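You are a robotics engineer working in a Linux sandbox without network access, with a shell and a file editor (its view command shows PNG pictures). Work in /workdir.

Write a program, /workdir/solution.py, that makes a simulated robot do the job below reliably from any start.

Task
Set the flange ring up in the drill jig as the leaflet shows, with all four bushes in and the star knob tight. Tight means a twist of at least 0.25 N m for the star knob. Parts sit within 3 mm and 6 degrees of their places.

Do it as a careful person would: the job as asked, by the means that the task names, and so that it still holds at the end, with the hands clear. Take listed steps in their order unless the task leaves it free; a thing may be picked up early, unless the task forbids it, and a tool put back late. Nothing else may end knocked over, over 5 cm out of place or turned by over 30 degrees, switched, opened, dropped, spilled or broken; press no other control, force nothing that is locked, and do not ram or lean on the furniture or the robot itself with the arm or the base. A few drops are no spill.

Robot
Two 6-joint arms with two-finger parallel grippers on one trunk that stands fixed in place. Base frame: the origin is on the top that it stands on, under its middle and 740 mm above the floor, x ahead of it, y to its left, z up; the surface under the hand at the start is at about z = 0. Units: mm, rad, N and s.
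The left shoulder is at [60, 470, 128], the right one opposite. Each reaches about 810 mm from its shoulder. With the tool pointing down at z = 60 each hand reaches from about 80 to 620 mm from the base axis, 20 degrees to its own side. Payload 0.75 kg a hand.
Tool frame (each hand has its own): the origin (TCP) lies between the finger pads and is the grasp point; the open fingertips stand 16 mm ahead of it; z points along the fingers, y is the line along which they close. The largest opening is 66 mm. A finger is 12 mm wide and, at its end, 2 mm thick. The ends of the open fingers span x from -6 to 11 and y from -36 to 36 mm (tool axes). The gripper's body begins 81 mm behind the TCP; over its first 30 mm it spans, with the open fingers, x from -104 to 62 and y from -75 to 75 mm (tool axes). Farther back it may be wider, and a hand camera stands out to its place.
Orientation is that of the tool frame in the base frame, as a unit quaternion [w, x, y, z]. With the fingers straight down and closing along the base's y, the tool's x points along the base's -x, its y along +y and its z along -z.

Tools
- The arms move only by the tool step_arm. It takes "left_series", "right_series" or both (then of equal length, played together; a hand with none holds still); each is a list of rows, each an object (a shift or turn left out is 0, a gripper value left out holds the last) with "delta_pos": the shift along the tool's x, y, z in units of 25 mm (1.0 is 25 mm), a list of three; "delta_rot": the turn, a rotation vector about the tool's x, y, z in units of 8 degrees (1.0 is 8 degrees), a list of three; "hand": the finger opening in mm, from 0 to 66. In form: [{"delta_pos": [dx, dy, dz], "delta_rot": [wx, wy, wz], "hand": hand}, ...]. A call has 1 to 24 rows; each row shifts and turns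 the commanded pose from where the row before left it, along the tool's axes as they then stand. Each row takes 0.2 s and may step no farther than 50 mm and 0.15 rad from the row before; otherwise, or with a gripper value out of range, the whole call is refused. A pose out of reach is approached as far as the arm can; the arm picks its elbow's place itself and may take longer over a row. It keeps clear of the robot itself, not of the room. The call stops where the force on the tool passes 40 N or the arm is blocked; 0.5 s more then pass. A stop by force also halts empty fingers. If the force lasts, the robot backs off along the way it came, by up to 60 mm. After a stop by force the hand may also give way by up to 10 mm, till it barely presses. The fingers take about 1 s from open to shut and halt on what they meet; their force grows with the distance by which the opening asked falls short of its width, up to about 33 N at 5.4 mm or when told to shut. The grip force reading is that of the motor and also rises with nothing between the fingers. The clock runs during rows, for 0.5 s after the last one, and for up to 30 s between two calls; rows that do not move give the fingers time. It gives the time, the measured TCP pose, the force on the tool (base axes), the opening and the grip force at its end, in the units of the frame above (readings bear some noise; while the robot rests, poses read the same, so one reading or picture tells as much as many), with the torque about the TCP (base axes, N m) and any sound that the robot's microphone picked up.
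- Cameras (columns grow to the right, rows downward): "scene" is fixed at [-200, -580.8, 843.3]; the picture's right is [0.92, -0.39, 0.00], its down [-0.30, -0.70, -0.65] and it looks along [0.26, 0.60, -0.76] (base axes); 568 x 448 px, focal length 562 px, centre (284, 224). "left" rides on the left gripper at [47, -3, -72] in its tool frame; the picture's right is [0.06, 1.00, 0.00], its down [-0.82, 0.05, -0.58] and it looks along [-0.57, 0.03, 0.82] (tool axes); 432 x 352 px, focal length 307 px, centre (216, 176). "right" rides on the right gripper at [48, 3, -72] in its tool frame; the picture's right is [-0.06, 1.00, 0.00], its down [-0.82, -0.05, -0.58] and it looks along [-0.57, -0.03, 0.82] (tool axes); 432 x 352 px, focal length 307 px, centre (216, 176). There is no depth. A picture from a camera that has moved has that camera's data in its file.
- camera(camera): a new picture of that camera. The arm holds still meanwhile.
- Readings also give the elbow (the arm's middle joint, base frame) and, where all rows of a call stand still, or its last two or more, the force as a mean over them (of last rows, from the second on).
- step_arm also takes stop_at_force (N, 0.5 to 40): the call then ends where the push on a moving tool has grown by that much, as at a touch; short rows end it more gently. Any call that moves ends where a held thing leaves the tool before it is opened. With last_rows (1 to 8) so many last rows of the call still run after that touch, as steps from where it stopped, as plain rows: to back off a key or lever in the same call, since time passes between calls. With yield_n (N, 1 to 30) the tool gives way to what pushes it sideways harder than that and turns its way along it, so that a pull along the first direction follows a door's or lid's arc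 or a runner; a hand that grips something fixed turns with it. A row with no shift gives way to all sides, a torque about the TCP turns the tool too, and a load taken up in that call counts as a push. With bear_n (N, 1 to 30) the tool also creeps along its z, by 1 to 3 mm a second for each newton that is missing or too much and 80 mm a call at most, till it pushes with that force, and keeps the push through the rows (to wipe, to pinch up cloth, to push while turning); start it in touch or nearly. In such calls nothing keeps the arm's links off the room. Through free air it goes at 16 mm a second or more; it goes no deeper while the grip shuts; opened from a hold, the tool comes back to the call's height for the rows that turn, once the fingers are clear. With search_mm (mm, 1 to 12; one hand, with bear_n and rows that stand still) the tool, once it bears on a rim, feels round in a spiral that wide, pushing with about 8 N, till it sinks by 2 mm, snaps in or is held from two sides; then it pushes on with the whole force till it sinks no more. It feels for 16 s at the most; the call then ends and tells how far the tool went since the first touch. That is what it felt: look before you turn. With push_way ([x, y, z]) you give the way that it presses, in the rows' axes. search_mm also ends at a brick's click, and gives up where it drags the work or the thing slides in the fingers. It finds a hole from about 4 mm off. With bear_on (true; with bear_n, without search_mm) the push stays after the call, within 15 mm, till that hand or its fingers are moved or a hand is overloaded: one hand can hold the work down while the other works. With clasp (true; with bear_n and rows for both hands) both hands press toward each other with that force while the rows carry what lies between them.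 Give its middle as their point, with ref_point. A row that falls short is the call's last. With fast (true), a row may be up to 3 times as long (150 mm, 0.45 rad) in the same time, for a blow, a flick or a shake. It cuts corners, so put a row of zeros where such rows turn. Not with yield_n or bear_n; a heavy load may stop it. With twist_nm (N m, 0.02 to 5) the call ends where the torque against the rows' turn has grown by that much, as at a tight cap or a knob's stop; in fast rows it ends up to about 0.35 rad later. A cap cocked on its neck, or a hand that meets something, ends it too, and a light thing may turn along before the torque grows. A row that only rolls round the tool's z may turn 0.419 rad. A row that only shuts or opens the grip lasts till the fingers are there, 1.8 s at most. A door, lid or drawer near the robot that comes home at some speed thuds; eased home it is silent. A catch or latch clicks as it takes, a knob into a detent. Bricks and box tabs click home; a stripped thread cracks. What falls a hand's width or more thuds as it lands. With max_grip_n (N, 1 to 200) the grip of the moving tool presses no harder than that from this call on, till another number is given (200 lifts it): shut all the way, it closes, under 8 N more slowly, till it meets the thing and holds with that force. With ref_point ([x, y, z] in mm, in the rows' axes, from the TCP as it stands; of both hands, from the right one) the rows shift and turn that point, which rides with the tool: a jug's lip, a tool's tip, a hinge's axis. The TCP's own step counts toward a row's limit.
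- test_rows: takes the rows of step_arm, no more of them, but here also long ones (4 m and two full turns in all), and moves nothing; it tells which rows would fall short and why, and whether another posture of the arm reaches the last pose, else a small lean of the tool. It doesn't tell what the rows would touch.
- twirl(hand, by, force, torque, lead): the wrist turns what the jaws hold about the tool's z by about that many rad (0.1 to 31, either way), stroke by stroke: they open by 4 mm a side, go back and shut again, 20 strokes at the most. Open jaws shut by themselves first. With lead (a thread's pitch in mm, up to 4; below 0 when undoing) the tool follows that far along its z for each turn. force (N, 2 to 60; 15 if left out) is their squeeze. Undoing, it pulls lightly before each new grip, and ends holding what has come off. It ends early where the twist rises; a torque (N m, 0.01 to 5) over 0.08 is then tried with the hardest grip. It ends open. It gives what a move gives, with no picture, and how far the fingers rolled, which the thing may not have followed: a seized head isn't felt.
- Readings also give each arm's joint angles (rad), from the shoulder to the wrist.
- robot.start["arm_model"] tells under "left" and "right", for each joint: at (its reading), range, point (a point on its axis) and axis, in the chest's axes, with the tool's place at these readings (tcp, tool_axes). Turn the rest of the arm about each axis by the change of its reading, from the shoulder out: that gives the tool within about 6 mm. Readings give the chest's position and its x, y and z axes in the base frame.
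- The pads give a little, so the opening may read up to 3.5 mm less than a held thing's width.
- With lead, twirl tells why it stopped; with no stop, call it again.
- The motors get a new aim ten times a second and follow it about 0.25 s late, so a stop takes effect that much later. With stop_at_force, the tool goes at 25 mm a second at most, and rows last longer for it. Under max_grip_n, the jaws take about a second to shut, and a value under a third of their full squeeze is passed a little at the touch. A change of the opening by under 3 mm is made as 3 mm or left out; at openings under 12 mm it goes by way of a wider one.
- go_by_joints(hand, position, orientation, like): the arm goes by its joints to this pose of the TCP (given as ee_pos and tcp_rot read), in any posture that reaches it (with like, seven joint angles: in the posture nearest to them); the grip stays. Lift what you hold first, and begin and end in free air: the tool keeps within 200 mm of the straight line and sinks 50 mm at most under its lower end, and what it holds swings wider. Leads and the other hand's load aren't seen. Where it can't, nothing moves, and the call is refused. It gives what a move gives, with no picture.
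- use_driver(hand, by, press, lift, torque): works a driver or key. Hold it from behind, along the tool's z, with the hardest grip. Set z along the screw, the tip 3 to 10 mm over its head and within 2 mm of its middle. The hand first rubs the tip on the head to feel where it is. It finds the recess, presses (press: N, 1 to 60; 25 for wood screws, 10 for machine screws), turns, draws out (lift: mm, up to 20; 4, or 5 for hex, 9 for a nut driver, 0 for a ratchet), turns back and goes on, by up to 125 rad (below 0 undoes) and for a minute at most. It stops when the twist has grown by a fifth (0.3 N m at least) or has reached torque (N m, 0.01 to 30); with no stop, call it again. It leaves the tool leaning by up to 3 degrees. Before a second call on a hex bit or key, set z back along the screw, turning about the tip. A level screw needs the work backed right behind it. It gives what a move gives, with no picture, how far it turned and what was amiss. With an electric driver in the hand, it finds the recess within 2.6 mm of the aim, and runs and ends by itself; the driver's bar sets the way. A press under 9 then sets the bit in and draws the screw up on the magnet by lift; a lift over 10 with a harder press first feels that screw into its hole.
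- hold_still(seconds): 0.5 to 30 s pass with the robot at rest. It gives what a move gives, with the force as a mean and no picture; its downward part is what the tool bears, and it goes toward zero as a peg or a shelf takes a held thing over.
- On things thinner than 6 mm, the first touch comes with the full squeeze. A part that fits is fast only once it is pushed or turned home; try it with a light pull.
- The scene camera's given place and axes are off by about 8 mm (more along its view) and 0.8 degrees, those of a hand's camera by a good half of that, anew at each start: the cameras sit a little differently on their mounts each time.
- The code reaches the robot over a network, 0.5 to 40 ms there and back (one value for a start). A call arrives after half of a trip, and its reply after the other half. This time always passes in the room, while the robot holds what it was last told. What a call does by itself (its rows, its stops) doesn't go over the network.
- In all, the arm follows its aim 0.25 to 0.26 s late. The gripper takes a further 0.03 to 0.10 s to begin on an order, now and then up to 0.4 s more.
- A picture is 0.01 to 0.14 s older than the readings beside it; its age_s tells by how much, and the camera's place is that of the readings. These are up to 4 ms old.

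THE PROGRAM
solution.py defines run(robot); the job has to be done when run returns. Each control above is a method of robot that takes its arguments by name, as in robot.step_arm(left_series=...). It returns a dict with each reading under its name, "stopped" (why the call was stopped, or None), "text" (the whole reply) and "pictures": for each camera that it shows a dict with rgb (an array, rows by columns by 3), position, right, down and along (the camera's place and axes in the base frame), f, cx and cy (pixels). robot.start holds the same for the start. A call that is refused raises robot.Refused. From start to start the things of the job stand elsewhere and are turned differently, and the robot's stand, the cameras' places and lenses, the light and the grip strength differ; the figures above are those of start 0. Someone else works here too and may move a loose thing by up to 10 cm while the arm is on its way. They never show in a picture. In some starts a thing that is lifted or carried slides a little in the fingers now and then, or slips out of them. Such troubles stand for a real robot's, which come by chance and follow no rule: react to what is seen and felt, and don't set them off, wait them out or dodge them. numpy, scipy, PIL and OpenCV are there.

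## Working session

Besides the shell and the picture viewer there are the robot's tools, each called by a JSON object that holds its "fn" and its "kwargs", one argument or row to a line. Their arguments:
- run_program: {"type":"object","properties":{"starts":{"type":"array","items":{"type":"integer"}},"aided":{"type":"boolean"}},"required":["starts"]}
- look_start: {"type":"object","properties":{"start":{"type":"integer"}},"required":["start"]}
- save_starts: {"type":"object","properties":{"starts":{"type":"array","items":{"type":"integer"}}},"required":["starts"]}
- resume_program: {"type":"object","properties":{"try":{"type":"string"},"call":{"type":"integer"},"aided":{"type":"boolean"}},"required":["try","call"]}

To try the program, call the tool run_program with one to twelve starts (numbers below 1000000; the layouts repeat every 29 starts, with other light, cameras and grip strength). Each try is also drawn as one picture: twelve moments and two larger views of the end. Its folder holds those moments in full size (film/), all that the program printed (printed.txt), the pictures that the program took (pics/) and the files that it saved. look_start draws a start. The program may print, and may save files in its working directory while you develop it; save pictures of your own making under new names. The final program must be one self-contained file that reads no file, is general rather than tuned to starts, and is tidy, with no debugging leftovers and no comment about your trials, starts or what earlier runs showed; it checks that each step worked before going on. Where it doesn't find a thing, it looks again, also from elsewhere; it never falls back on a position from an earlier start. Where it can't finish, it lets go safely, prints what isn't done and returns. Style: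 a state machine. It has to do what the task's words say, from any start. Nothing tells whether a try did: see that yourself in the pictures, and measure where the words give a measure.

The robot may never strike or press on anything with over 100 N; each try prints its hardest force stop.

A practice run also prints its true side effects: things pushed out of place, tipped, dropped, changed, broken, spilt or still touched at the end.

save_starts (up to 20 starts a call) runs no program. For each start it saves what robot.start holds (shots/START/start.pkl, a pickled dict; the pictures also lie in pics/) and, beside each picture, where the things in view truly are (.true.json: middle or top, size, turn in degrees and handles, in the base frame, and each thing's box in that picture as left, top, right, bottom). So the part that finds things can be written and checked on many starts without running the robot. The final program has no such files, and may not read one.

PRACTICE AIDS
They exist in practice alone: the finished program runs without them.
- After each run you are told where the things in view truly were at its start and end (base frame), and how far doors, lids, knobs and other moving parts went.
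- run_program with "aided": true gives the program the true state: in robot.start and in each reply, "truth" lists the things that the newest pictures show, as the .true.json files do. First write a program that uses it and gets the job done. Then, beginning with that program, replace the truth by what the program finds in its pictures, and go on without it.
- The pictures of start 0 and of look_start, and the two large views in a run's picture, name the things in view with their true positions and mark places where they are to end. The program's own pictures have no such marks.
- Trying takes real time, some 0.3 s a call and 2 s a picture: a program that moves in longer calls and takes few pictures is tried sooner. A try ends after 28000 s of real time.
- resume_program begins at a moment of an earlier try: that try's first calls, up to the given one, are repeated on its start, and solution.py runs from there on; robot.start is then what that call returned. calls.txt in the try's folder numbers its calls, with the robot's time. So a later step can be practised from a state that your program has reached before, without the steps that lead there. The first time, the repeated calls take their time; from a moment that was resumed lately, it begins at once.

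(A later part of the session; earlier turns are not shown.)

```bash
cd /workdir; cat src/4_arm.py
```

```text
# ---------------------------------------------------------------- moving

OPEN = 66.0
UNFIT = 100.0                 # the awkwardness of a hand pose that won't do
FIRM_PUSH = 7.0
TRAVEL_HEIGHT = STUD_TOP + 40
WRIST_HEIGHT = HAND_LENGTH + FINGERTIPS[2, 3]
FREE_STRIP = (-90, 350)       # beyond these x the leaflet's stand may rise from the bench
PEDESTALS = [(0, 0, 30, 1000), (0, 0, 45, 90), (60, 470, 62, 170), (60, -470, 62, 170),
             (60, 470, 117, 60), (60, -470, 117, 60)]      # x, y, radius, top


class Stopped(Exception):
    """A move ended before its last row."""


def hand_pose(x, y, z, yaw):
    return level_pose(x, y, z, yaw) @ POINTING_DOWN


@cache
def hand_points(gap):
    """Points on the fingers, rail, camera, bracket and wrist, in the grip frame."""
    def sheet(x_range, y_range, height, spacing):
        xs, ys = (np.linspace(low, high, int((high - low) / spacing) + 2) for low, high in (x_range, y_range))
        return [(x, side * y, -height) for x in xs for y in ys for side in (-1, 1)]

    points = []
    for height in (0, 5, 11, 18, 26, 34, 43, 54, 68):
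        x_range = (-4.8 - 0.43 * height, 4.8 + 0.21 * height if height < 50 else 35)
        points += sheet(x_range, (gap / 2 + 0.06 * height, gap / 2 + min(2.7 + 0.5 * height, 30)), height, 9)
    points += sheet((-32, 24), (0, 78), 86, 12) + sheet((34, 60), (0, 12), 84, 12)
    points += sheet((-112, -62), (8, 24), 108, 17) + sheet((-128, -110), (8, 24), 135, 25)
    for height in (120, 150, 185, 220, 250):
        points += sheet((-38, 35), (12, 35), height, 40)
    return np.array(points)


def room_clearance(points):
    """How far points stay from the robot's own trunk and pedestals."""
    return min(np.maximum(np.hypot(points[:, 0] - x, points[:, 1] - y) - radius, points[:, 2] - top).min()
               for x, y, radius, top in PEDESTALS)


def tool_slopes(joints):
    """How the tool's pose changes with each joint."""
    moved = np.array([tool_pose(np.zeros(3), joints + nudge) for nudge in np.eye(6) * 1e-5])
    return (moved - tool_pose(np.zeros(3), joints)) / 1e-5


def eased(count):
    """Shares of a way that is gone in so many rows, starting and ending gently."""
    return (1 - np.cos(np.arange(1, count + 1) * np.pi / count)) / 2


def straight(start, end, step):
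    """Poses along a straight way, at most `step` apart."""
    twist = to_twist(inverse(start) @ end)
    count = np.ceil(np.pi / 2 * max(np.linalg.norm(twist[:3]) / step, np.linalg.norm(twist[3:]) / 0.13, 1))
    return [start @ from_twist(share * twist) for share in eased(int(count))]


def as_row(twist):
    return {"delta_pos": (twist[:3] / 25).tolist(), "delta_rot": (twist[3:] / (8 * DEG)).tolist()}


class Arm:
    """Takes the fingertips to true poses, leading each soft joint by its sag and friction."""

    LEVERS = np.array([450, 450, 400, 200, 200, 60])      # rough travel of the fingertips per radian
    STIFFNESS = np.array([43, 265, 227, 10.4, 37, 10.4]) * 1000
    HAND_MOMENT = np.array([0, 0, 115, 0])                # the hand's weight times its lever from the wrist

    def __init__(self, robot, rig, belief):
        self.robot, self.rig, self.belief, self.side = robot, rig, belief, rig.name
        self.reply = robot.start
        self.aim = read_tool(robot.start, self.side)      # the commanded tool pose
        self.aim_is_sure = False
        self.load = np.zeros(4)                           # a carried weight's moment in the tool frame, and itself
        self.more_sag = np.zeros(6)
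        self.shunned = []                                 # hand poses at which something went wrong

    @property
    def grip(self):
        return self.rig.grip(self.rig.errors)

    @property
    def gap(self):
        return self.reply[self.side + "_finger_gap"]

    @property
    def push(self):
        """Force with which the hand presses down."""
        return self.reply[self.side + "_wrist_force"][2] + self.load[3]

    @property
    def twist(self):
        """Torque against a clockwise turn, in N m."""
        return self.reply[self.side + "_torque"][2]

    # ------------------------------------------------------------ planning

    def outward(self, x, y):
        """Heading of the line that leads from the shoulder to a place."""
        return np.arctan2(y - self.rig.shoulder[1], x - self.rig.shoulder[0])

    def roll_for(self, grip):
        return wrap(yaw_of(grip) - self.outward(*grip[:2, 3]))

    def awkwardness(self, grip, gap, obstacles):
        """A cost for putting the hand there, among shapes with their poses."""
        wrist = transform(grip, (0, 0, -WRIST_HEIGHT))
        tilt = tilt_of(grip @ POINTING_DOWN)
        if (tilt > 1 or abs(self.roll_for(grip)) > 2.75 or np.linalg.norm(wrist - self.rig.shoulder) > LONGEST_REACH
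                or np.hypot(*np.linspace(self.rig.shoulder, wrist, 20)[:, :2].T).min() < 70):
            return UNFIT
        joints = self.rig.joints_for(grip)
        bend = joints[2] - UPPER_ARM_LEAN
        if not 0.34 < bend < 2.8 or abs(joints[3]) > 1.6 or not 0.35 < joints[4] < 2.1 or abs(joints[5]) > 2.85:
            return UNFIT
        points = transform(grip, hand_points(gap))
        doubt = -0.04 * hand_points(gap)[:, 2]
        sight = transform(grip, np.linspace((15, 0, -30), (50, 0, -95), 8))
        gaps, blind = [room_clearance(points), (points[:, 2] - doubt).min()], 0
        for shape, pose in obstacles:
            if np.linalg.norm((pose - grip)[:2, 3]) < shape.radius + 90 + 200 * tilt:
                gaps.append((shape.distance(transform(inverse(pose), points)) - doubt).min())
                blind += max(18 - shape.distance(transform(inverse(pose), sight)).min(), 0)
        if min(gaps) < 0:
            return UNFIT
        beyond = abs(points[:, 0] - np.clip(points[:, 0], *FREE_STRIP)) - 0.4 * points[:, 2]
        tried = sum(abs(transform(pose, hand_points(gap)) - points).max() < 40 for pose in self.shunned)
        return (12 * np.exp(-np.array(gaps) / 4).sum() + 0.4 * blind + 0.3 * max(beyond.max(), 0) + 6 * tried
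                + abs(joints[5]) + abs(joints[3]) + 30 * max(0.75 - bend, 0) + 14 * tilt)

    def arc(self, start, end, step):
        """Poses on a way round the front of the trunk."""
        ends = np.array([(np.hypot(*pose[:2, 3]), np.arctan2(pose[1, 3], pose[0, 3]), pose[2, 3], self.roll_for(pose))
                         for pose in (start, end)])
        room = min(15, *(room_clearance(transform(pose, hand_points(OPEN))) for pose in (start, end))) - 2
        out, around, up, roll = ends[1] - ends[0]
        length = np.linalg.norm([out, around * ends[:, 0].mean(), up])
        poses = []
        for share in eased(int(np.ceil(np.pi / 2 * max(length / step, abs(roll) / 0.14, 1)))):
            radius, bearing, z, roll = ends[0] + share * (ends[1] - ends[0])
            place = radius * np.array([np.cos(bearing), np.sin(bearing)])
            away = min(place, place - self.rig.shoulder[:2], key=np.linalg.norm)
            for x, y in place + np.outer(np.arange(0, 120, 3), away / np.linalg.norm(away)):
                pose = hand_pose(x, y, z, roll + self.outward(x, y))
                if room_clearance(transform(pose, hand_points(OPEN))) >= room:
                    break
            poses.append(pose)
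        return poses

    def route(self, goal, height, step=45):
        """Poses up to the height, across with the hand pointing down, and down to the goal."""
        start, end = (raised(pose, max(height - pose[2, 3], 0)) for pose in (self.grip, goal))
        first, last = (hand_pose(*pose[:3, 3], yaw_of(pose)) for pose in (start, end))
        return (straight(self.grip, start, 30) + straight(start, first, 30) + self.arc(first, last, step)
                + straight(last, end, 30) + straight(end, goal, 25))

    def softness(self, joints):
        """How far each joint sags, and how far friction keeps it behind its command."""
        strain = 0.75 * np.sin(joints[1] + UPPER_ARM_LEAN) + 0.5 * np.sin(joints[1] + joints[2])
        torques = tool_slopes(joints)[:, 2] @ (self.HAND_MOMENT + self.load)
        sag = np.array([0, 0.5 + 25.5 * strain, 4.3, 0, 0, 0]) / 1000 - torques / self.STIFFNESS
        return sag + self.more_sag, np.array([4, 8.3 + 13.1 * strain, 7.5, 3.5, 4.5, 4]) / 1000

    def aims_for(self, grips):
        """The commands that lead through these poses, and which way each joint is led at the end."""
        before, aims = self.rig.joints, []
        sag, friction = self.softness(before)
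        ways = np.clip((joint_angles(self.rig.shoulder, self.aim) + sag - before) / friction, -1, 1)
        for grip in grips:
            joints = self.rig.joints_for(grip)
            ways = np.clip(ways + (joints - before) * self.LEVERS / 0.2, -1, 1)
            sag, friction = self.softness(joints)
            aims.append(tool_pose(self.rig.shoulder, joints - sag + ways * friction))
            before = joints
        return aims, ways

    def can_reach(self, goals, opening):
        """Ask the robot whether it would let the hand travel to the first pose and go on to the others."""
        grips = self.route(goals[0], TRAVEL_HEIGHT)
        aims, _ = self.aims_for(grips[::-(len(grips) // 20 + 1)][::-1] + goals[1:])
        rows = [as_row(to_twist(inverse(before) @ aim)) | {"hand": float(opening)}
                for before, aim in zip([self.aim, *aims], aims)]
        return "fall short" not in self.robot.test_rows(**{self.side + "_series": rows})["text"]

    # ------------------------------------------------------------ acting

    def take_reply(self, reply):
        self.reply = reply
        self.belief.move_arm(self.rig, joint_angles(self.rig.shoulder, read_tool(reply, self.side)))

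    def pressing_aim(self, force=(0, 0, 0)):
        """The command under which the fingertips, where they are, press with this force."""
        joints = self.rig.joints
        sag, friction = self.softness(joints)
        torques = tool_slopes(joints)[:, :3] @ FINGERTIPS[:, 3] @ force
        lead = torques / self.STIFFNESS + friction * np.clip(torques / 300, -1, 1)
        return tool_pose(self.rig.shoulder, joints - sag + lead)

    def regain_aim(self):
        """Rows count from the commanded pose, and only an absolute move tells what that is."""
        x, y, z, w = Rotation.from_matrix(self.aim[:3, :3]).as_quat()
        self.take_reply(self.robot.go_by_joints(
            hand=self.side, position=self.aim[:3, 3].tolist(), orientation=[w, x, y, z],
            like=list(self.reply[self.side + "_joint angles"])))
        self.aim_is_sure = True

    def play(self, aims, opening=None, **options):
        """Command these tool poses one after the other."""
        rows, start = [], self.aim
        for aim in aims:
            twist = to_twist(inverse(start) @ aim)
            pieces = int(max(np.linalg.norm(twist[:3]) / 49, np.linalg.norm(twist[3:]) / 0.147)) + 1
            for left in range(pieces, 0, -1):
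                twist = to_twist(inverse(start) @ aim) / left
                start = start @ from_twist(twist)
                rows.append((as_row(twist), start))
        if opening is not None:
            rows[max(len(rows) - 6, 0)][0]["hand"] = float(opening)
        for first in range(0, len(rows), 24):
            series, poses = zip(*rows[first:first + 24])
            self.take_reply(self.robot.step_arm(**{self.side + "_series": list(series)}, **options))
            self.aim = poses[-1]
            if self.reply["stopped"] or "out of reach" in self.reply["text"]:
                self.aim, self.aim_is_sure = self.pressing_aim(), False
                raise Stopped(self.reply["stopped"] or "a pose was out of reach")

    def follow(self, grips, opening=None, free=True):
        """Go through these poses; in free air, learn from where the joints end."""
        before = self.rig.joints
        aims, ways = self.aims_for(grips)
        wanted = self.rig.joints_for(grips[-1])
        self.play(aims + aims[-1:], opening)
        if free:
            led = (abs(ways) > 0.9) & (abs(wanted - before) * self.LEVERS > 0.4)
            self.more_sag += 0.4 * led * np.clip(self.rig.joints - wanted, -0.015, 0.015)

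    def slide_to(self, grip, step=15, **options):
        self.follow(straight(self.grip, grip, step), **options)

    def lower(self, goal, step):
        """Go down to a pose, pressing on a little if need be; tell how far the hand stays above it."""
        for further in (0, 3, 6):
            self.slide_to(raised(goal, -further), step, free=False)
            short = self.grip[2, 3] - goal[2, 3]
            if short < 2 or self.push > FIRM_PUSH:
                break
        return short

    def coax(self, goal):
        """Lean to all sides in turn under a light push, to free a part that has caught; then go on down."""
        self.play([self.pressing_aim(force) for force in [*ring_points(3, -6), *ring_points(2, -8), (0, 0, -8)]])
        return self.lower(raised(self.grip, goal[2, 3] - self.grip[2, 3]), 4)

    def trim(self, goal, tolerance):
        """Take out a small sideways miss with the wrist, which moves more finely than the arm."""
        for _ in range(2):
            grip = self.grip
            miss = goal[:2, 3] - grip[:2, 3]
            if np.linalg.norm(miss) < tolerance:
                return
            wrist = make_pose(transform(grip, (0, 0, -WRIST_HEIGHT)))
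            swing = np.cross(grip[:3, 2], np.r_[miss, -miss @ grip[:2, 2] / grip[2, 2]]) / WRIST_HEIGHT
            self.slide_to(wrist @ from_twist(np.r_[0, 0, 0, swing]) @ inverse(wrist) @ grip)

    def travel(self, goal, height, opening=None, step=45):
        if not self.aim_is_sure:
            self.slide_to(raised(self.grip, max(height - self.grip[2, 3], 0)), free=False)
            self.regain_aim()
        self.follow(self.route(goal, height, step), opening)

    def roll(self, angle, **options):
        """Turn the last joint alone, clockwise."""
        self.play([self.aim @ level_pose(yaw=angle / 2), self.aim @ level_pose(yaw=angle)], **options)

    def unload(self):
        """Stop bearing a weight and stop pressing, so that the hand stays put when it opens."""
        self.load = np.zeros(4)
        self.play([self.pressing_aim()])

    def set_fingers(self, opening, **options):
        self.play([self.aim] * 3, opening, **options)

    def look(self):
        picture = self.robot.camera(camera=self.side)["pictures"][self.side]
        view = View(picture, self.rig, self.gap)
        view.mask_fingers(inverse(self.rig.mount(self.rig.errors)))
        return view
```

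```bash
cd /workdir; cat src/3_belief.py
```

```text
# ---------------------------------------------------------------- arm geometry

WORK_X, WORK_Y = (-130, 450), (-520, 520)      # the part of the bench that the hands can serve
UPPER_ARM, UPPER_ARM_LEAN = np.hypot(300, 59.55), np.arctan2(59.55, 300)
FOREARM, HAND_LENGTH = 300.0, 199.7
LONGEST_REACH = UPPER_ARM + FOREARM - 8
FINGERTIPS = make_pose((2.8, 0, 17))           # the grip frame, in the tool frame
POINTING_DOWN = make_pose(rotation=np.diag([-1.0, 1, -1]))


def tool_pose(shoulder, joints):
    waist = rot_z(joints[0])
    elbow = shoulder + waist @ rot_y(joints[1] + UPPER_ARM_LEAN)[:, 2] * UPPER_ARM
    forearm = waist @ rot_y(joints[1] + joints[2] - np.pi / 2)
    hand = forearm @ rot_x(joints[3]) @ rot_y(joints[4]) @ rot_x(joints[5])
    return make_pose(elbow + forearm[:, 0] * FOREARM + hand[:, 0] * HAND_LENGTH, hand @ rot_y(np.pi / 2))


def joint_angles(shoulder, tool):
    """Joints for a tool pose; one that is too far off is drawn in at the same height."""
    wrist = tool[:3, 3] - tool[:3, 2] * HAND_LENGTH - shoulder
    out = min(np.hypot(*wrist[:2]), np.sqrt(max(LONGEST_REACH ** 2 - wrist[2] ** 2, 1)))
    span = np.clip(np.hypot(out, wrist[2]), 50, LONGEST_REACH)
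    waist = np.arctan2(wrist[1], wrist[0])
    lift = np.arctan2(out, wrist[2]) - np.arccos((UPPER_ARM ** 2 + span ** 2 - FOREARM ** 2) / (2 * UPPER_ARM * span))
    bend = np.arccos((span ** 2 - UPPER_ARM ** 2 - FOREARM ** 2) / (2 * UPPER_ARM * FOREARM))
    hand = (rot_z(waist) @ rot_y(lift + bend - np.pi / 2)).T @ tool[:3, :3] @ rot_y(-np.pi / 2)
    return np.array([waist, lift - UPPER_ARM_LEAN, bend + UPPER_ARM_LEAN, np.arctan2(hand[1, 0], -hand[2, 0]),
                     np.arccos(np.clip(hand[0, 0], -1, 1)), np.arctan2(hand[0, 1], hand[0, 2])])


def read_tool(reply, side):
    w, x, y, z = reply[side + "_tcp_rot"]
    return make_pose(reply[side + "_ee_pos"], Rotation.from_quat([x, y, z, w]).as_matrix())


# ---------------------------------------------------------------- what is known

CAMERA_DOUBT = np.diag(spread(0.8, 0.8, 0.5, 0.5) ** 2)      # between pictures from different sides


class HandRig:
    """An arm with its camera, and the errors that lie between its readings and the truth."""

    MOUNT, JOINTS, FOOT, SAG, LOCAL = slice(0, 6), slice(6, 12), slice(12, 18), slice(18, 20), slice(20, 26)
    prior = np.r_[spread(4, 5, 0.35, 0.35), np.array([1.3, 0.8, 0.8, 3.5, 1.5, 2.5]) * DEG,
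                  spread(3, 3, 0.5, 0.1), 0.4 * DEG, 0.6 * DEG, spread(0.5, 0.5, 0.12, 0.12)]

    def __init__(self, side, start):
        self.name = side
        self.errors = np.zeros(len(self.prior))
        self.bench_tint = None
        self.shoulder = np.add(start["arm_model"][side]["point"][1], np.round(start["chest position"]))
        tool = read_tool(start, side)
        self.joints = joint_angles(self.shoulder, tool)
        self.stated_mount = inverse(tool) @ stated_camera_pose(start["pictures"][side])

    def correct(self, change):
        self.errors = self.errors + change

    def grip(self, errors, joints=None):
        """True pose of the fingertips for the joints' readings."""
        joints = self.joints if joints is None else joints
        forearm_out = np.sin(joints[1] + joints[2])
        true = joints + errors[self.JOINTS]
        true[1:3] += errors[self.SAG] * (2 * np.sin(joints[1] + UPPER_ARM_LEAN) + forearm_out - 1.5, forearm_out)
        foot = make_pose(self.shoulder) @ from_twist(errors[self.FOOT])
        return foot @ tool_pose(np.zeros(3), true) @ FINGERTIPS @ from_twist(errors[self.LOCAL])

    def mount(self, errors):
        """True pose of the camera in the grip frame."""
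        return inverse(FINGERTIPS) @ self.stated_mount @ from_twist(errors[self.MOUNT])

    def camera(self, errors):
        return self.grip(errors) @ self.mount(errors)

    def joints_for(self, grip):
        """The readings at which the fingertips truly have this pose."""
        tool = grip @ inverse(FINGERTIPS)
        for _ in range(4):
            joints = joint_angles(self.shoulder, tool)
            tool = grip @ inverse(self.grip(self.errors, joints)) @ tool_pose(self.shoulder, joints)
        return joint_angles(self.shoulder, tool)


class Body:
    """A thing in the room. Its pose is given in its parent: a body, a hand, or None for the bench."""

    prior = np.zeros(6)

    def __init__(self, name, shape):
        self.name, self.shape = name, shape
        self.parent = self.local = None

    def correct(self, change):
        if self.local is not None:
            self.local = self.local @ from_twist(change)

    @property
    def known(self):
        return self.local is not None and (not isinstance(self.parent, Body) or self.parent.known)

    @property
    def pose(self):
        if isinstance(self.parent, HandRig):
            return self.parent.grip(self.parent.errors) @ self.local
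        return self.local if self.parent is None else self.parent.pose @ self.local


def best_first(matches):
    return sorted(matches, key=lambda match: -match.merit)


def pose_slopes(function, errors):
    """A pose that depends on the errors, and its twist for a change of each of them."""
    pose = function(errors)
    changes = inverse(pose) @ np.array([function(errors + step) for step in np.eye(len(errors)) * 1e-6]) / 1e-6
    return pose, changes[:, [0, 1, 2, 2, 0, 1], [3, 3, 3, 1, 2, 0]].T


class Belief:
    """Kalman filter over the rigs' errors and the bodies' poses."""

    def __init__(self, rigs, bodies):
        self.bodies = bodies
        members = [*rigs, *bodies]
        ends = np.cumsum([len(member.prior) for member in members])
        self.span = {member: slice(end - len(member.prior), end) for member, end in zip(members, ends)}
        self.covariance = np.diag(np.concatenate([member.prior for member in members]) ** 2)

    def fade(self, span, keep, deviations):
        self.covariance[span] *= keep
        self.covariance[:, span] *= keep
        self.covariance[span, span] += np.diag(deviations ** 2)

    def place(self, body, parent, local, deviations):
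        body.parent, body.local = parent, local
        self.fade(self.span[body], 0, deviations)

    def loosen(self, body, deviations):
        self.fade(self.span[body], 1, deviations)

    def move_arm(self, rig, joints, jolt=0.0):
        """Take new readings; the error that is peculiar to a posture fades with the way gone."""
        way = np.abs(joints - rig.joints) @ (400, 400, 400, 200, 200, 30) + jolt
        keep = np.exp(-way / 200)
        rig.joints = joints
        rig.errors[rig.LOCAL] *= keep
        end = self.span[rig].stop
        self.fade(slice(end - 6, end), keep, rig.prior[rig.LOCAL] * np.sqrt(1 - keep ** 2))

    def in_camera(self, rig, body):
        """The body's pose in the camera's frame, and its twist for a change of the state."""
        slopes = np.zeros((6, len(self.covariance)))
        pose, link = np.eye(4), body
        while isinstance(link, Body):
            if link in self.span:
                slopes[:, self.span[link]] = adjoint(inverse(pose))
            pose, link = link.local @ pose, link.parent
        if link is not None and link is not rig:
            pose = link.grip(link.errors) @ pose
        camera, camera_slopes = pose_slopes(rig.mount if link is rig else rig.camera, rig.errors)
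        pose = inverse(camera) @ pose
        slopes[:, self.span[rig]] = -adjoint(inverse(pose)) @ camera_slopes
        return pose, slopes

    def others(self, body):
        return [other for other in self.bodies if other.known and other is not body]

    def blockers(self, camera, body, pose):
        """The shapes that may hide a body at this pose, with their poses in the camera's frame."""
        return [(other.shape, inverse(camera) @ other.pose) for other in self.others(body)
                if np.linalg.norm((other.pose - pose)[:2, 3]) < 200]

    def room_at(self, points, body):
        """How far points lie from the bodies other than this one."""
        return np.min([other.shape.distance(transform(inverse(other.pose), points))
                       for other in self.others(body)], axis=0, initial=np.inf)

    def match(self, view, body, slack=None):
        """Fit a body to a picture; `slack` is added to what is believed about its place."""
        pose, slopes = self.in_camera(view.rig, body)
        covariance = slopes @ self.covariance @ slopes.T
        if slack is not None:
            covariance = covariance + np.diag(slack ** 2)
        return Match(view, body.shape, pose, covariance, self.blockers(view.camera, body, body.pose))

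    def absorb(self, body, match):
        """Correct everything by one fit."""
        rig, total = match.view.rig, np.zeros(len(self.covariance))
        for _ in range(3):
            pose, slopes = self.in_camera(rig, body)
            linked = self.covariance @ slopes.T
            gain = linked @ np.linalg.inv(np.eye(6) + match.information @ slopes @ linked)
            miss = to_twist(inverse(pose) @ match.pose) + slopes @ total
            change = gain @ (match.information @ miss + match.pull) - total
            total += change
            for member, span in self.span.items():
                member.correct(change[span])
        self.covariance -= gain @ match.information @ linked.T
        self.covariance = (self.covariance + self.covariance.T) / 2
        match.view.camera = rig.camera(rig.errors)

    def track(self, view, body, slack=None):
        """Correct by a body that shows where it is believed to be, or has shifted within the slack."""
        match = self.match(view, body)
        shifted = match if slack is None else self.match(view, body, slack)
        if shifted.convincing and shifted.quality > match.quality * match.convincing + 0.04:
            self.loosen(body, slack)
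            match = shifted
        if match.convincing:
            self.absorb(body, match)
        return match.convincing

    def detect(self, view, body):
        """Seek a body anywhere on the bench in this picture; tell whether it was found."""
        shape, before = body.shape, (body.parent, body.local, self.covariance.copy())
        deviations = spread(4, 0.05, 0.05, 8 if shape.period else 0)
        turns = {2 * np.pi: (0, np.pi), 2 * np.pi / 5: (0, 24 * DEG, 48 * DEG)}.get(shape.period, (0,))
        middle = make_pose(shape.patches[0][1].mean(0) * (1, 1, 0))
        fits = []
        for pose, turn in itertools.product(candidates(view, shape), turns):
            self.place(body, None, pose @ middle @ level_pose(yaw=turn) @ inverse(middle), deviations)
            guess, slopes = self.in_camera(view.rig, body)
            doubt = np.sqrt(np.diag(slopes @ self.covariance @ slopes.T))
            doubt[[0, 1, 5]] = deviations[[0, 1, 5]] + np.r_[doubt[2], doubt[2], 0] * 0.5
            match = Match(view, shape, guess, np.diag(doubt ** 2), self.blockers(view.camera, body, pose))
            colours = view.colour_scores(shape, match.pose[None], unseen=0.3)
            if match.support > 0.7 and match.share > 0.55 and colours.min() > 0.35:
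                fits.append((match.support + match.colours.mean(), body.local, match))
        if not fits:
            body.parent, body.local, self.covariance = before
            return False
        _, pose, match = max(fits, key=lambda fit: fit[0])
        self.place(body, None, pose, spread(60, 0.05, 0.05, 30 if shape.period else 0))
        self.absorb(body, match)
        return True

    def is_vacant(self, body, pose):
        """Whether a body could be there without lying inside another."""
        return self.room_at(transform(pose, body.shape.core), body).mean() > 0

    def sightings(self, view, body):
        """Poses, however tilted and on whatever they rest, at which the picture seems to show a body."""
        shape, eye, to_camera = body.shape, view.camera[:3, 3], inverse(view.camera)
        covariance = np.diag(spread(2 + shape.radius / 4, 2 + shape.radius / 4, 9, 12 * bool(shape.period)) ** 2)
        alike = [other for other in self.others(body) if other.shape.material == shape.material]
        fits = []
        for ray in view.blobs(shape.material, view.focal * shape.radius / eye[2], int(90 / shape.radius) + 1):
            points = eye + ray * (np.arange(110, 0, -2)[:, None] - eye[2]) / ray[2]
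            middle = points[np.argmax(np.minimum(self.room_at(points, body), points[:, 2]) < shape.height / 2)]
            if shape.radius < 10 and any(other.shape.distance(transform(inverse(other.pose), points)).min() < 1
                                         for other in alike):
                continue
            blockers = self.blockers(view.camera, body, make_pose(middle))
            guesses = [to_camera @ make_pose(middle, attitude) @ level_pose(z=-shape.height / 3)
                       for tilt in shape.tilts for attitude in shape.attitudes(tilt)]
            rough = best_first(Match(view, shape, guess, covariance, [], reaches=(2,)) for guess in guesses)
            fits += best_first(Match(view, shape, match.pose, covariance / 4, blockers) for match in rough[:5])[:1]
        return [view.camera @ match.pose for match in best_first(fits) if match.merit > 0.4]

    def resting_poses(self, body, middle):
        """For each way in which a body may rest with its middle about there, its poses."""
        shape = body.shape
        columns = [np.linspace(point, point * (1, 1, 0), 200) for point in middle + ring_points(6, 3, 6)]
        floors = {round(max(column[self.room_at(column, body) < 0.5, 2], default=0) / 2) * 2 for column in columns}
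        for floor, tilt in itertools.product(floors, shape.tilts):
            yield [make_pose((*middle[:2] - attitude[:2, 2] * shape.height / 2, floor + shape.depth(tilt)), attitude)
                   for attitude in shape.attitudes(tilt)]
        holes = [other.pose @ hole for other in self.others(body) for hole in other.shape.holes]
        yield from ([hole] for hole in holes if np.linalg.norm(hole[:2, 3] - middle[:2]) < 12)

    def fit_to_views(self, views, body, guesses, deviations):
        """How well a pose near one of the guesses suits all pictures, and that pose. Deviations in bench axes."""
        def fit(view, pose, covariance, **options):
            return Match(view, body.shape, inverse(view.camera) @ pose, covariance + CAMERA_DOUBT,
                         self.blockers(view.camera, body, pose), **options)

        def prior(pose):
            turned = adjoint(make_pose(rotation=pose[:3, :3].T)) * deviations
            return turned @ turned.T

        fits = []
        for pose in sorted(guesses, key=lambda pose: -fit(views[0], pose, prior(pose), reaches=(2,)).merit)[:3]:
            covariance = prior(pose)
            for view in views:
                match = fit(view, pose, covariance)
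                pose = view.camera @ match.pose
                covariance = np.linalg.inv(np.linalg.inv(covariance + CAMERA_DOUBT) + match.information)
            matches = [fit(view, pose, 0, reaches=(4, 2)) for view in views]
            shares = np.array([match.share for match in matches])
            fits.append((shares @ [match.merit for match in matches] / max(shares.sum(), 1), pose))
        return max(fits, key=lambda fit: fit[0])

    def settle(self, views, body, sighting):
        """Work out from close pictures how a sighted body lies; tell whether it is there at all."""
        middle = transform(sighting, (0, 0, body.shape.height / 2))
        fits = [self.fit_to_views(views, body, poses, spread(4, 0.5, 3, 12)) for poses in self.resting_poses(body, middle)]
        merit, pose = self.fit_to_views(views, body, [sighting], spread(5, 5, 10, 10))
        merit, pose = max(fits + [(0.85 * merit, pose)], key=lambda fit: fit[0])
        if merit > 0.35 and self.is_vacant(body, pose):
            self.place(body, None, pose, spread(1.5, 1.5, 3, 3 * bool(body.shape.period)))
        return body.known
```

```bash
cd /workdir; cat src/1_geometry.py
```

```text
"""Set the flange ring up in the drill jig, in the order of the leaflet.

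Three rest buttons, centring boss, flange ring, bush plate, four drill bushes,
thrust collar and star knob go on one after the other, then the knob is
tightened. Outline models of the parts are fitted to the pictures; one Kalman
filter turns these fits into the places of the parts and into the errors of the
arms' readings. The job itself is the state machine in class Job.

Units: mm, rad, N. Poses are 4 x 4 matrices.
"""
import itertools
from collections import Counter
from contextlib import suppress
from dataclasses import dataclass
from functools import cache, cached_property

import cv2
import numpy as np
from scipy.ndimage import gaussian_filter1d
from scipy.spatial.transform import Rotation

DEG = np.pi / 180


# ---------------------------------------------------------------- poses

def rot_x(angle):
    c, s = np.cos(angle), np.sin(angle)
    return np.array([[1, 0, 0], [0, c, -s], [0, s, c]])


def rot_y(angle):
    c, s = np.cos(angle), np.sin(angle)
    return np.array([[c, 0, s], [0, 1, 0], [-s, 0, c]])


def rot_z(angle):
    c, s = np.cos(angle), np.sin(angle)
    return np.array([[c, -s, 0], [s, c, 0], [0, 0, 1]])


def make_pose(position=(0, 0, 0), rotation=None):
    pose = np.eye(4)
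    pose[:3, 3] = position
    if rotation is not None:
        pose[:3, :3] = rotation
    return pose


def level_pose(x=0.0, y=0.0, z=0.0, yaw=0.0):
    return make_pose((x, y, z), rot_z(yaw))


def raised(pose, height):
    return level_pose(z=height) @ pose


def inverse(pose):
    return make_pose(-pose[:3, :3].T @ pose[:3, 3], pose[:3, :3].T)


def from_twist(twist):
    """Pose for a shift and a rotation vector, six numbers in all."""
    return make_pose(twist[:3], cv2.Rodrigues(np.array(twist[3:], float))[0])


def to_twist(pose):
    return np.r_[pose[:3, 3], Rotation.from_matrix(pose[:3, :3]).as_rotvec()]


def adjoint(pose):
    """Matrix that carries a small twist out of the pose's own frame."""
    rotation = pose[:3, :3]
    lever = np.cross(pose[:3, 3], rotation.T).T
    return np.block([[rotation, lever], [np.zeros((3, 3)), rotation]])


def transform(pose, points):
    return np.asarray(points) @ pose[:3, :3].T + pose[:3, 3]


def wrap(angle):
    return (angle + np.pi) % (2 * np.pi) - np.pi


def yaw_of(pose):
    """Heading of a level part, or of a hand that points down."""
    return np.arctan2(-pose[0, 1], pose[1, 1])


def tilt_of(pose):
    return np.arccos(np.clip(pose[2, 2], -1, 1))


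def spread(across, up, tilt_deg, yaw_deg):
    """Standard deviations of a twist."""
    return np.array([across, across, up, tilt_deg * DEG, tilt_deg * DEG, yaw_deg * DEG])


# ---------------------------------------------------------------- part models

def ring_points(radius, z, count=8, x=0.0, y=0.0):
    angles = np.arange(count) * 2 * np.pi / count
    return np.c_[x + radius * np.cos(angles), y + radius * np.sin(angles), np.full(count, z)]


def edge_samples(start, end, spacing, sure=True):
    """Rows of point, step along the edge, and whether the edge always shows."""
    start, end = np.array(start, float), np.array(end, float)
    count = max(1, round(np.linalg.norm(end - start) / spacing))
    step = (end - start) / count
    points = start + (np.arange(count)[:, None] + 0.5) * step
    return np.c_[points, np.tile(np.r_[step, sure], (count, 1))]


class Shape:
    """How a part looks: its edges, the upright cylinders it is made of, its colours."""

    def __init__(self, radius, height, period=0.0, tilts_deg=(0,)):
        self.radius, self.height = radius, height
        self.period = period                      # turn after which it looks the same; 0 if round
        self.tilts = np.array(tilts_deg) * DEG    # in which it may come to lie after a fall
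        self.edges = np.zeros((0, 7))
        self.walls, self.solids, self.slabs, self.holes, self.patches = [], [], [], [], []

    def add_rim(self, radius, z, x=0.0, y=0.0, sure=True):
        count = int(14 * np.sqrt(radius))
        points = ring_points(radius, z, count, x, y)
        steps = (np.roll(points, -1, 0) - np.roll(points, 1, 0)) / 2
        self.edges = np.r_[self.edges, np.c_[points, steps, np.full(count, sure)]]

    def add_outline(self, corners, z, sure=True):
        for start, end in zip(corners, np.roll(corners, -1, 0)):
            self.edges = np.r_[self.edges, edge_samples([*start, z], [*end, z], 3.5, sure)]

    def add_slab(self, left, right, half_width, corner, z):
        inner = half_width - corner
        half = [(right, inner), (right - corner, half_width), (left + corner, half_width), (left, inner)]
        self.add_outline(half + [(x, -y) for x, y in half[::-1]], z)
        self.slabs.append((((left + right) / 2, 0, 0), ((right - left) / 2, half_width, z)))

    def add_post(self, radius, low, high, x=0.0, bore=0.0, wall=True):
        self.solids.append((x, radius, bore, low, high))
        if wall:
            self.walls.append((x, radius, low + 1, high - 1))

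    def add_patch(self, material, points):
        self.patches.append((material, np.array(points, float)))

    @property
    def material(self):
        return self.patches[0][0]

    @cached_property
    def core(self):
        """Points well inside the part."""
        return np.vstack([ring_points((radius + bore) / 2, z, 6, x) for x, radius, bore, low, high in self.solids
                          for z in (0.75 * low + 0.25 * high, 0.25 * low + 0.75 * high)])

    def edges_from(self, eye):
        """All edges, with the cylinders' flanks as they show from this eye point."""
        edges = [self.edges]
        for x, radius, low, high in self.walls:
            distance = np.hypot(eye[0] - x, eye[1])
            if distance > 1.2 * radius:
                for side in (-1, 1):
                    angle = np.arctan2(eye[1], eye[0] - x) + side * np.arccos(radius / distance)
                    foot = x + radius * np.cos(angle), radius * np.sin(angle)
                    edges.append(edge_samples([*foot, low], [*foot, high], 2.5, sure=False))
        return np.vstack(edges)

    def hides(self, points, eye, margin):
        """Which points lie behind the part, if it were wider by the margin."""
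        hidden = np.zeros(len(points), bool)
        ray = eye - points
        rise = np.where(abs(ray[:, 2]) < 1e-6, 1e-6, ray[:, 2])
        for x, radius, bore, low, high in self.solids:
            levels = np.array([[low + 0.3], [high - 0.3]])
            enter, leave = np.sort(np.clip((levels - points[:, 2]) / rise, 0, 1), axis=0)
            offset, run = points[:, :2] - (x, 0), ray[:, :2]
            nearest = np.clip(-(offset * run).sum(1) / ((run ** 2).sum(1) + 1e-9), enter, leave)
            near, first, last = (np.linalg.norm(offset + t[:, None] * run, axis=1)
                                 for t in (nearest, enter, leave))
            hidden |= (leave > enter) & (near < radius + margin) & (np.maximum(first, last) > bore - margin)
        return hidden

    def distance(self, points):
        """Rough distance of points from the part; below zero inside it."""
        x, radius, bore, low, high = np.array(self.solids).T[..., None]
        out, z = np.hypot(points[:, 0] - x, points[:, 1]), points[:, 2]
        posts = np.max([out - radius, np.where(bore > 0, bore - out, -radius), z - high, low - z], axis=0)
        return np.min([*posts, *((abs(points - middle) - half).max(1) for middle, half in self.slabs)], axis=0)

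    def attitudes(self, tilt):
        """Rotations with this tilt that look different from each other."""
        alike = self.period < 2 and np.sin(tilt) < 0.1
        return [rot_z(heading) @ rot_y(tilt) for heading in np.arange(0, self.period + 0.1 if alike else 6, 30 * DEG)]

    def depth(self, tilt):
        """How far the part reaches below its origin when it is tilted."""
        return max(radius * np.sin(tilt) - z * np.cos(tilt) for _, radius, _, *ends in self.solids for z in ends)


JIG_TOP, STUD_TOP, PIN_X = 16.0, 94.0, 72.0
BUTTON_HOLES = [(42 * np.cos(a * DEG), 42 * np.sin(a * DEG)) for a in (90, 210, 330)]
BUSH_HOLES = [(40 * np.cos(a * DEG), 40 * np.sin(a * DEG)) for a in (45, 135, 225, 315)]
STAND_TOP, STAND_PITCH = 16.0, 48.0
PLATE_TOP = 12.0
PEG_TILTS = (0, 40, 70, 90, 125, 180)


def stand_slots(count):
    return (np.arange(count) - (count - 1) / 2) * STAND_PITCH


def jig_shape():
    shape = Shape(100, STUD_TOP, 2 * np.pi)
    shape.add_slab(-63.7, 89.7, 61.7, 7.9, JIG_TOP - 0.1)
    for x, y in BUTTON_HOLES:
        shape.add_rim(4.3, JIG_TOP - 0.3, x, y)
        shape.holes.append(level_pose(x, y, JIG_TOP))
    for x in (0, 26):
        shape.add_post(63, 0, JIG_TOP - 0.5, x, wall=False)
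    shape.add_post(5.8, JIG_TOP, 81)
    shape.add_post(4.8, 81, STUD_TOP - 1, wall=False)
    shape.add_rim(4.0, STUD_TOP, sure=False)
    shape.add_post(8.7, JIG_TOP, 42, PIN_X)
    shape.add_rim(8.7, 42, PIN_X, sure=False)
    shape.add_post(4.8, 42, 63, PIN_X)
    shape.add_rim(3.1, 64.6, PIN_X, sure=False)
    shape.add_patch("iron", [(x, y, JIG_TOP) for x in (-54, -20, 48, 80) for y in (-52, -20, 20, 52)])
    shape.add_patch("bench", [(x, y, 0) for x in (-50, 13, 76) for y in (-80, 80)]
                    + [(x, y, 0) for x in (-82, 108) for y in (-45, 0, 45)])
    return shape


def stand_shape(count):
    end = stand_slots(count)[-1] + 22
    shape = Shape(end, STAND_TOP, np.pi)
    shape.add_slab(-end, end, 22, 5.1, STAND_TOP - 0.2)
    for x in stand_slots(count):
        shape.add_post(22, 0, STAND_TOP - 0.5, x, wall=False)
        shape.holes.append(level_pose(x, 0, STAND_TOP))
    shape.add_patch("wood", [(x, y, STAND_TOP) for x in stand_slots(count - 1) for y in (-14, 0, 14)])
    shape.add_patch("bench", [(x, y, 4) for x in stand_slots(count) for y in (-36, 36)])
    for side in (-1, 1):
        shape.add_patch("wood", [(side * (end - 7), y, STAND_TOP) for y in (-14, 14)])
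        shape.add_patch("bench", [(side * (end + 10), y, z) for y in (-12, 0, 12) for z in (0, STAND_TOP)])
    return shape


def button_shape():
    shape = Shape(8, 12, tilts_deg=PEG_TILTS)
    shape.add_post(8, 0, 11.5)
    shape.add_rim(7.9, 11.55)
    shape.add_rim(7.8, 0.3, sure=False)
    shape.add_post(4, -10, 0)
    shape.add_rim(3.5, -9.7, sure=False)
    shape.add_patch("black", ring_points(4.5, 12))
    return shape


def bush_shape():
    shape = Shape(9, 14, tilts_deg=PEG_TILTS)
    shape.add_post(9, 0, 13.4, bore=4.2)
    shape.add_rim(8.5, 14)
    shape.add_rim(8.8, 0.3, sure=False)
    shape.add_rim(4.0, 14, sure=False)
    shape.add_rim(3.2, 13.1)
    shape.add_post(6, -11, 0, bore=3.2)
    shape.add_rim(5.5, -10.7, sure=False)
    shape.add_rim(3.2, -11)
    shape.add_patch("steel", ring_points(6.2, 14))
    shape.add_patch("dark", ring_points(1, 13.5, 3))
    return shape


def boss_shape():
    shape = Shape(28.5, 50, tilts_deg=(0, 20, 90))
    shape.add_post(28.5, 0, 22.5)
    shape.add_post(26.7, 22.5, 26, wall=False)
    shape.add_post(11.9, 26, 48.5, bore=6.5)
    shape.add_rim(28.5, 22.3, sure=False)
    shape.add_rim(26.7, 26)
    shape.add_rim(10.5, 50)
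    shape.add_rim(6.9, 50)
    shape.add_patch("steel", np.r_[ring_points(21, 26), ring_points(9, 50, 4)])
    shape.add_patch("bench", ring_points(46, 10, 12))
    return shape


def flange_shape():
    shape = Shape(51, 16, tilts_deg=(0, 20))
    shape.add_post(51, 0, 15.7, bore=29.3)
    shape.add_rim(50.6, 16)
    shape.add_rim(29.7, 16)
    shape.add_patch("steel", ring_points(40, 16, 12))
    shape.add_patch("bench", ring_points(66, 6, 12))
    shape.add_patch("bench", ring_points(10, 8, 4))
    return shape


def plate_shape():
    shape = Shape(60, 28, 2 * np.pi)
    flank = np.arccos(40 / PIN_X)
    back, nose = np.linspace(flank, 2 * np.pi - flank, 66), np.linspace(-flank, flank, 10)
    shape.add_outline(np.r_[np.c_[np.cos(back), np.sin(back)] * 53.5,
                            np.c_[np.cos(nose), np.sin(nose)] * 13.5 + (PIN_X, 0)], PLATE_TOP)
    for share in (0, 0.25, 0.5, 0.75, 1):
        shape.add_post(53.5 - 40 * share, 0, PLATE_TOP, PIN_X * share, wall=False)
    for x, y in BUSH_HOLES:
        shape.add_rim(7.25, PLATE_TOP, x, y)
        shape.holes.append(level_pose(x, y, PLATE_TOP))
    shape.add_rim(6.35, PLATE_TOP, PIN_X)
    shape.add_post(17.2, PLATE_TOP, 27, bore=12.5)
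    shape.add_rim(17.3, 27.2, sure=False)
    shape.add_rim(12.5, 27.2)
    shape.add_patch("red", [*ring_points(46, PLATE_TOP, 4), *ring_points(27, PLATE_TOP, 4)])
    shape.add_patch("red", [(58, 10, PLATE_TOP), (58, -10, PLATE_TOP), (82, 0, PLATE_TOP)])
    shape.add_patch("bench", [*ring_points(68, 4, 12)[2:11], (70, 36, 4), (70, -36, 4), (100, 0, 4)])
    return shape


def collar_shape():
    shape = Shape(18, 12, tilts_deg=(0, 25, 55, 85))
    shape.add_post(18, 0, 11.5, bore=7.4)
    shape.add_rim(17.5, 12)
    shape.add_rim(18, 0.5, sure=False)
    shape.add_rim(7.35, 12)
    shape.add_rim(6.3, 10.9, sure=False)
    shape.add_patch("brass", ring_points(12.5, 12))
    shape.add_patch("bench", ring_points(30, 5, 10))
    return shape


def knob_outline(mean=22.45, swing=1.8, count=80):
    angles = np.arange(count) * 2 * np.pi / count
    radii = mean + swing * np.cos(5 * angles) - 0.25 * np.cos(10 * angles)
    return radii[:, None] * np.c_[np.cos(angles), np.sin(angles)]


def knob_shape():
    shape = Shape(24, 28, 2 * np.pi / 5, (0, 45, 85, 180))
    shape.add_post(23, 12, 24.7, wall=False)
    shape.add_post(13, 0, 12, wall=False)
    shape.add_post(19, 24.7, 28, wall=False)
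    shape.add_outline(knob_outline(), 24.7)
    shape.add_outline(knob_outline(19.8, 1.57), 28, sure=False)
    shape.add_rim(8.6, 28)
    shape.add_rim(6.3, 28)
    shape.add_patch("black", ring_points(15, 28, 10))
    shape.add_patch("brass", ring_points(7.5, 28))
    shape.add_patch("bench", ring_points(40, 16, 10))
    return shape


def finger_corners(gap, side):
    """Outline of a finger as the hand camera sees it, from between the fingertips."""
    inner = gap / 2
    corners = np.array([(-26.3, inner + 6, -60), (-4.8, inner, 0), (4.8, inner, 0),
                        (4.8, inner + 2.7, 0), (17.5, inner + 27.2, -60)])
    return corners * (1, side, 1)


def fingers_shape(gap):
    shape = Shape(0, 0)
    for side in (-1, 1):
        far_root, far_tip, near_tip, outer_tip, near_root = finger_corners(gap, side)
        for start, end in ((far_tip, (far_tip + far_root) / 2), (far_tip, near_tip),
                           (outer_tip, (3 * outer_tip + near_root) / 4)):
            samples = edge_samples(start, end, 0.8)[1:-1]
            shape.edges = np.r_[shape.edges, samples]
            inward = (-1.5, 0, 0) if start is outer_tip else (0, 1.5 * side, 0)
            shape.add_patch("finger", samples[::3, :3] + inward)
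    return shape
```

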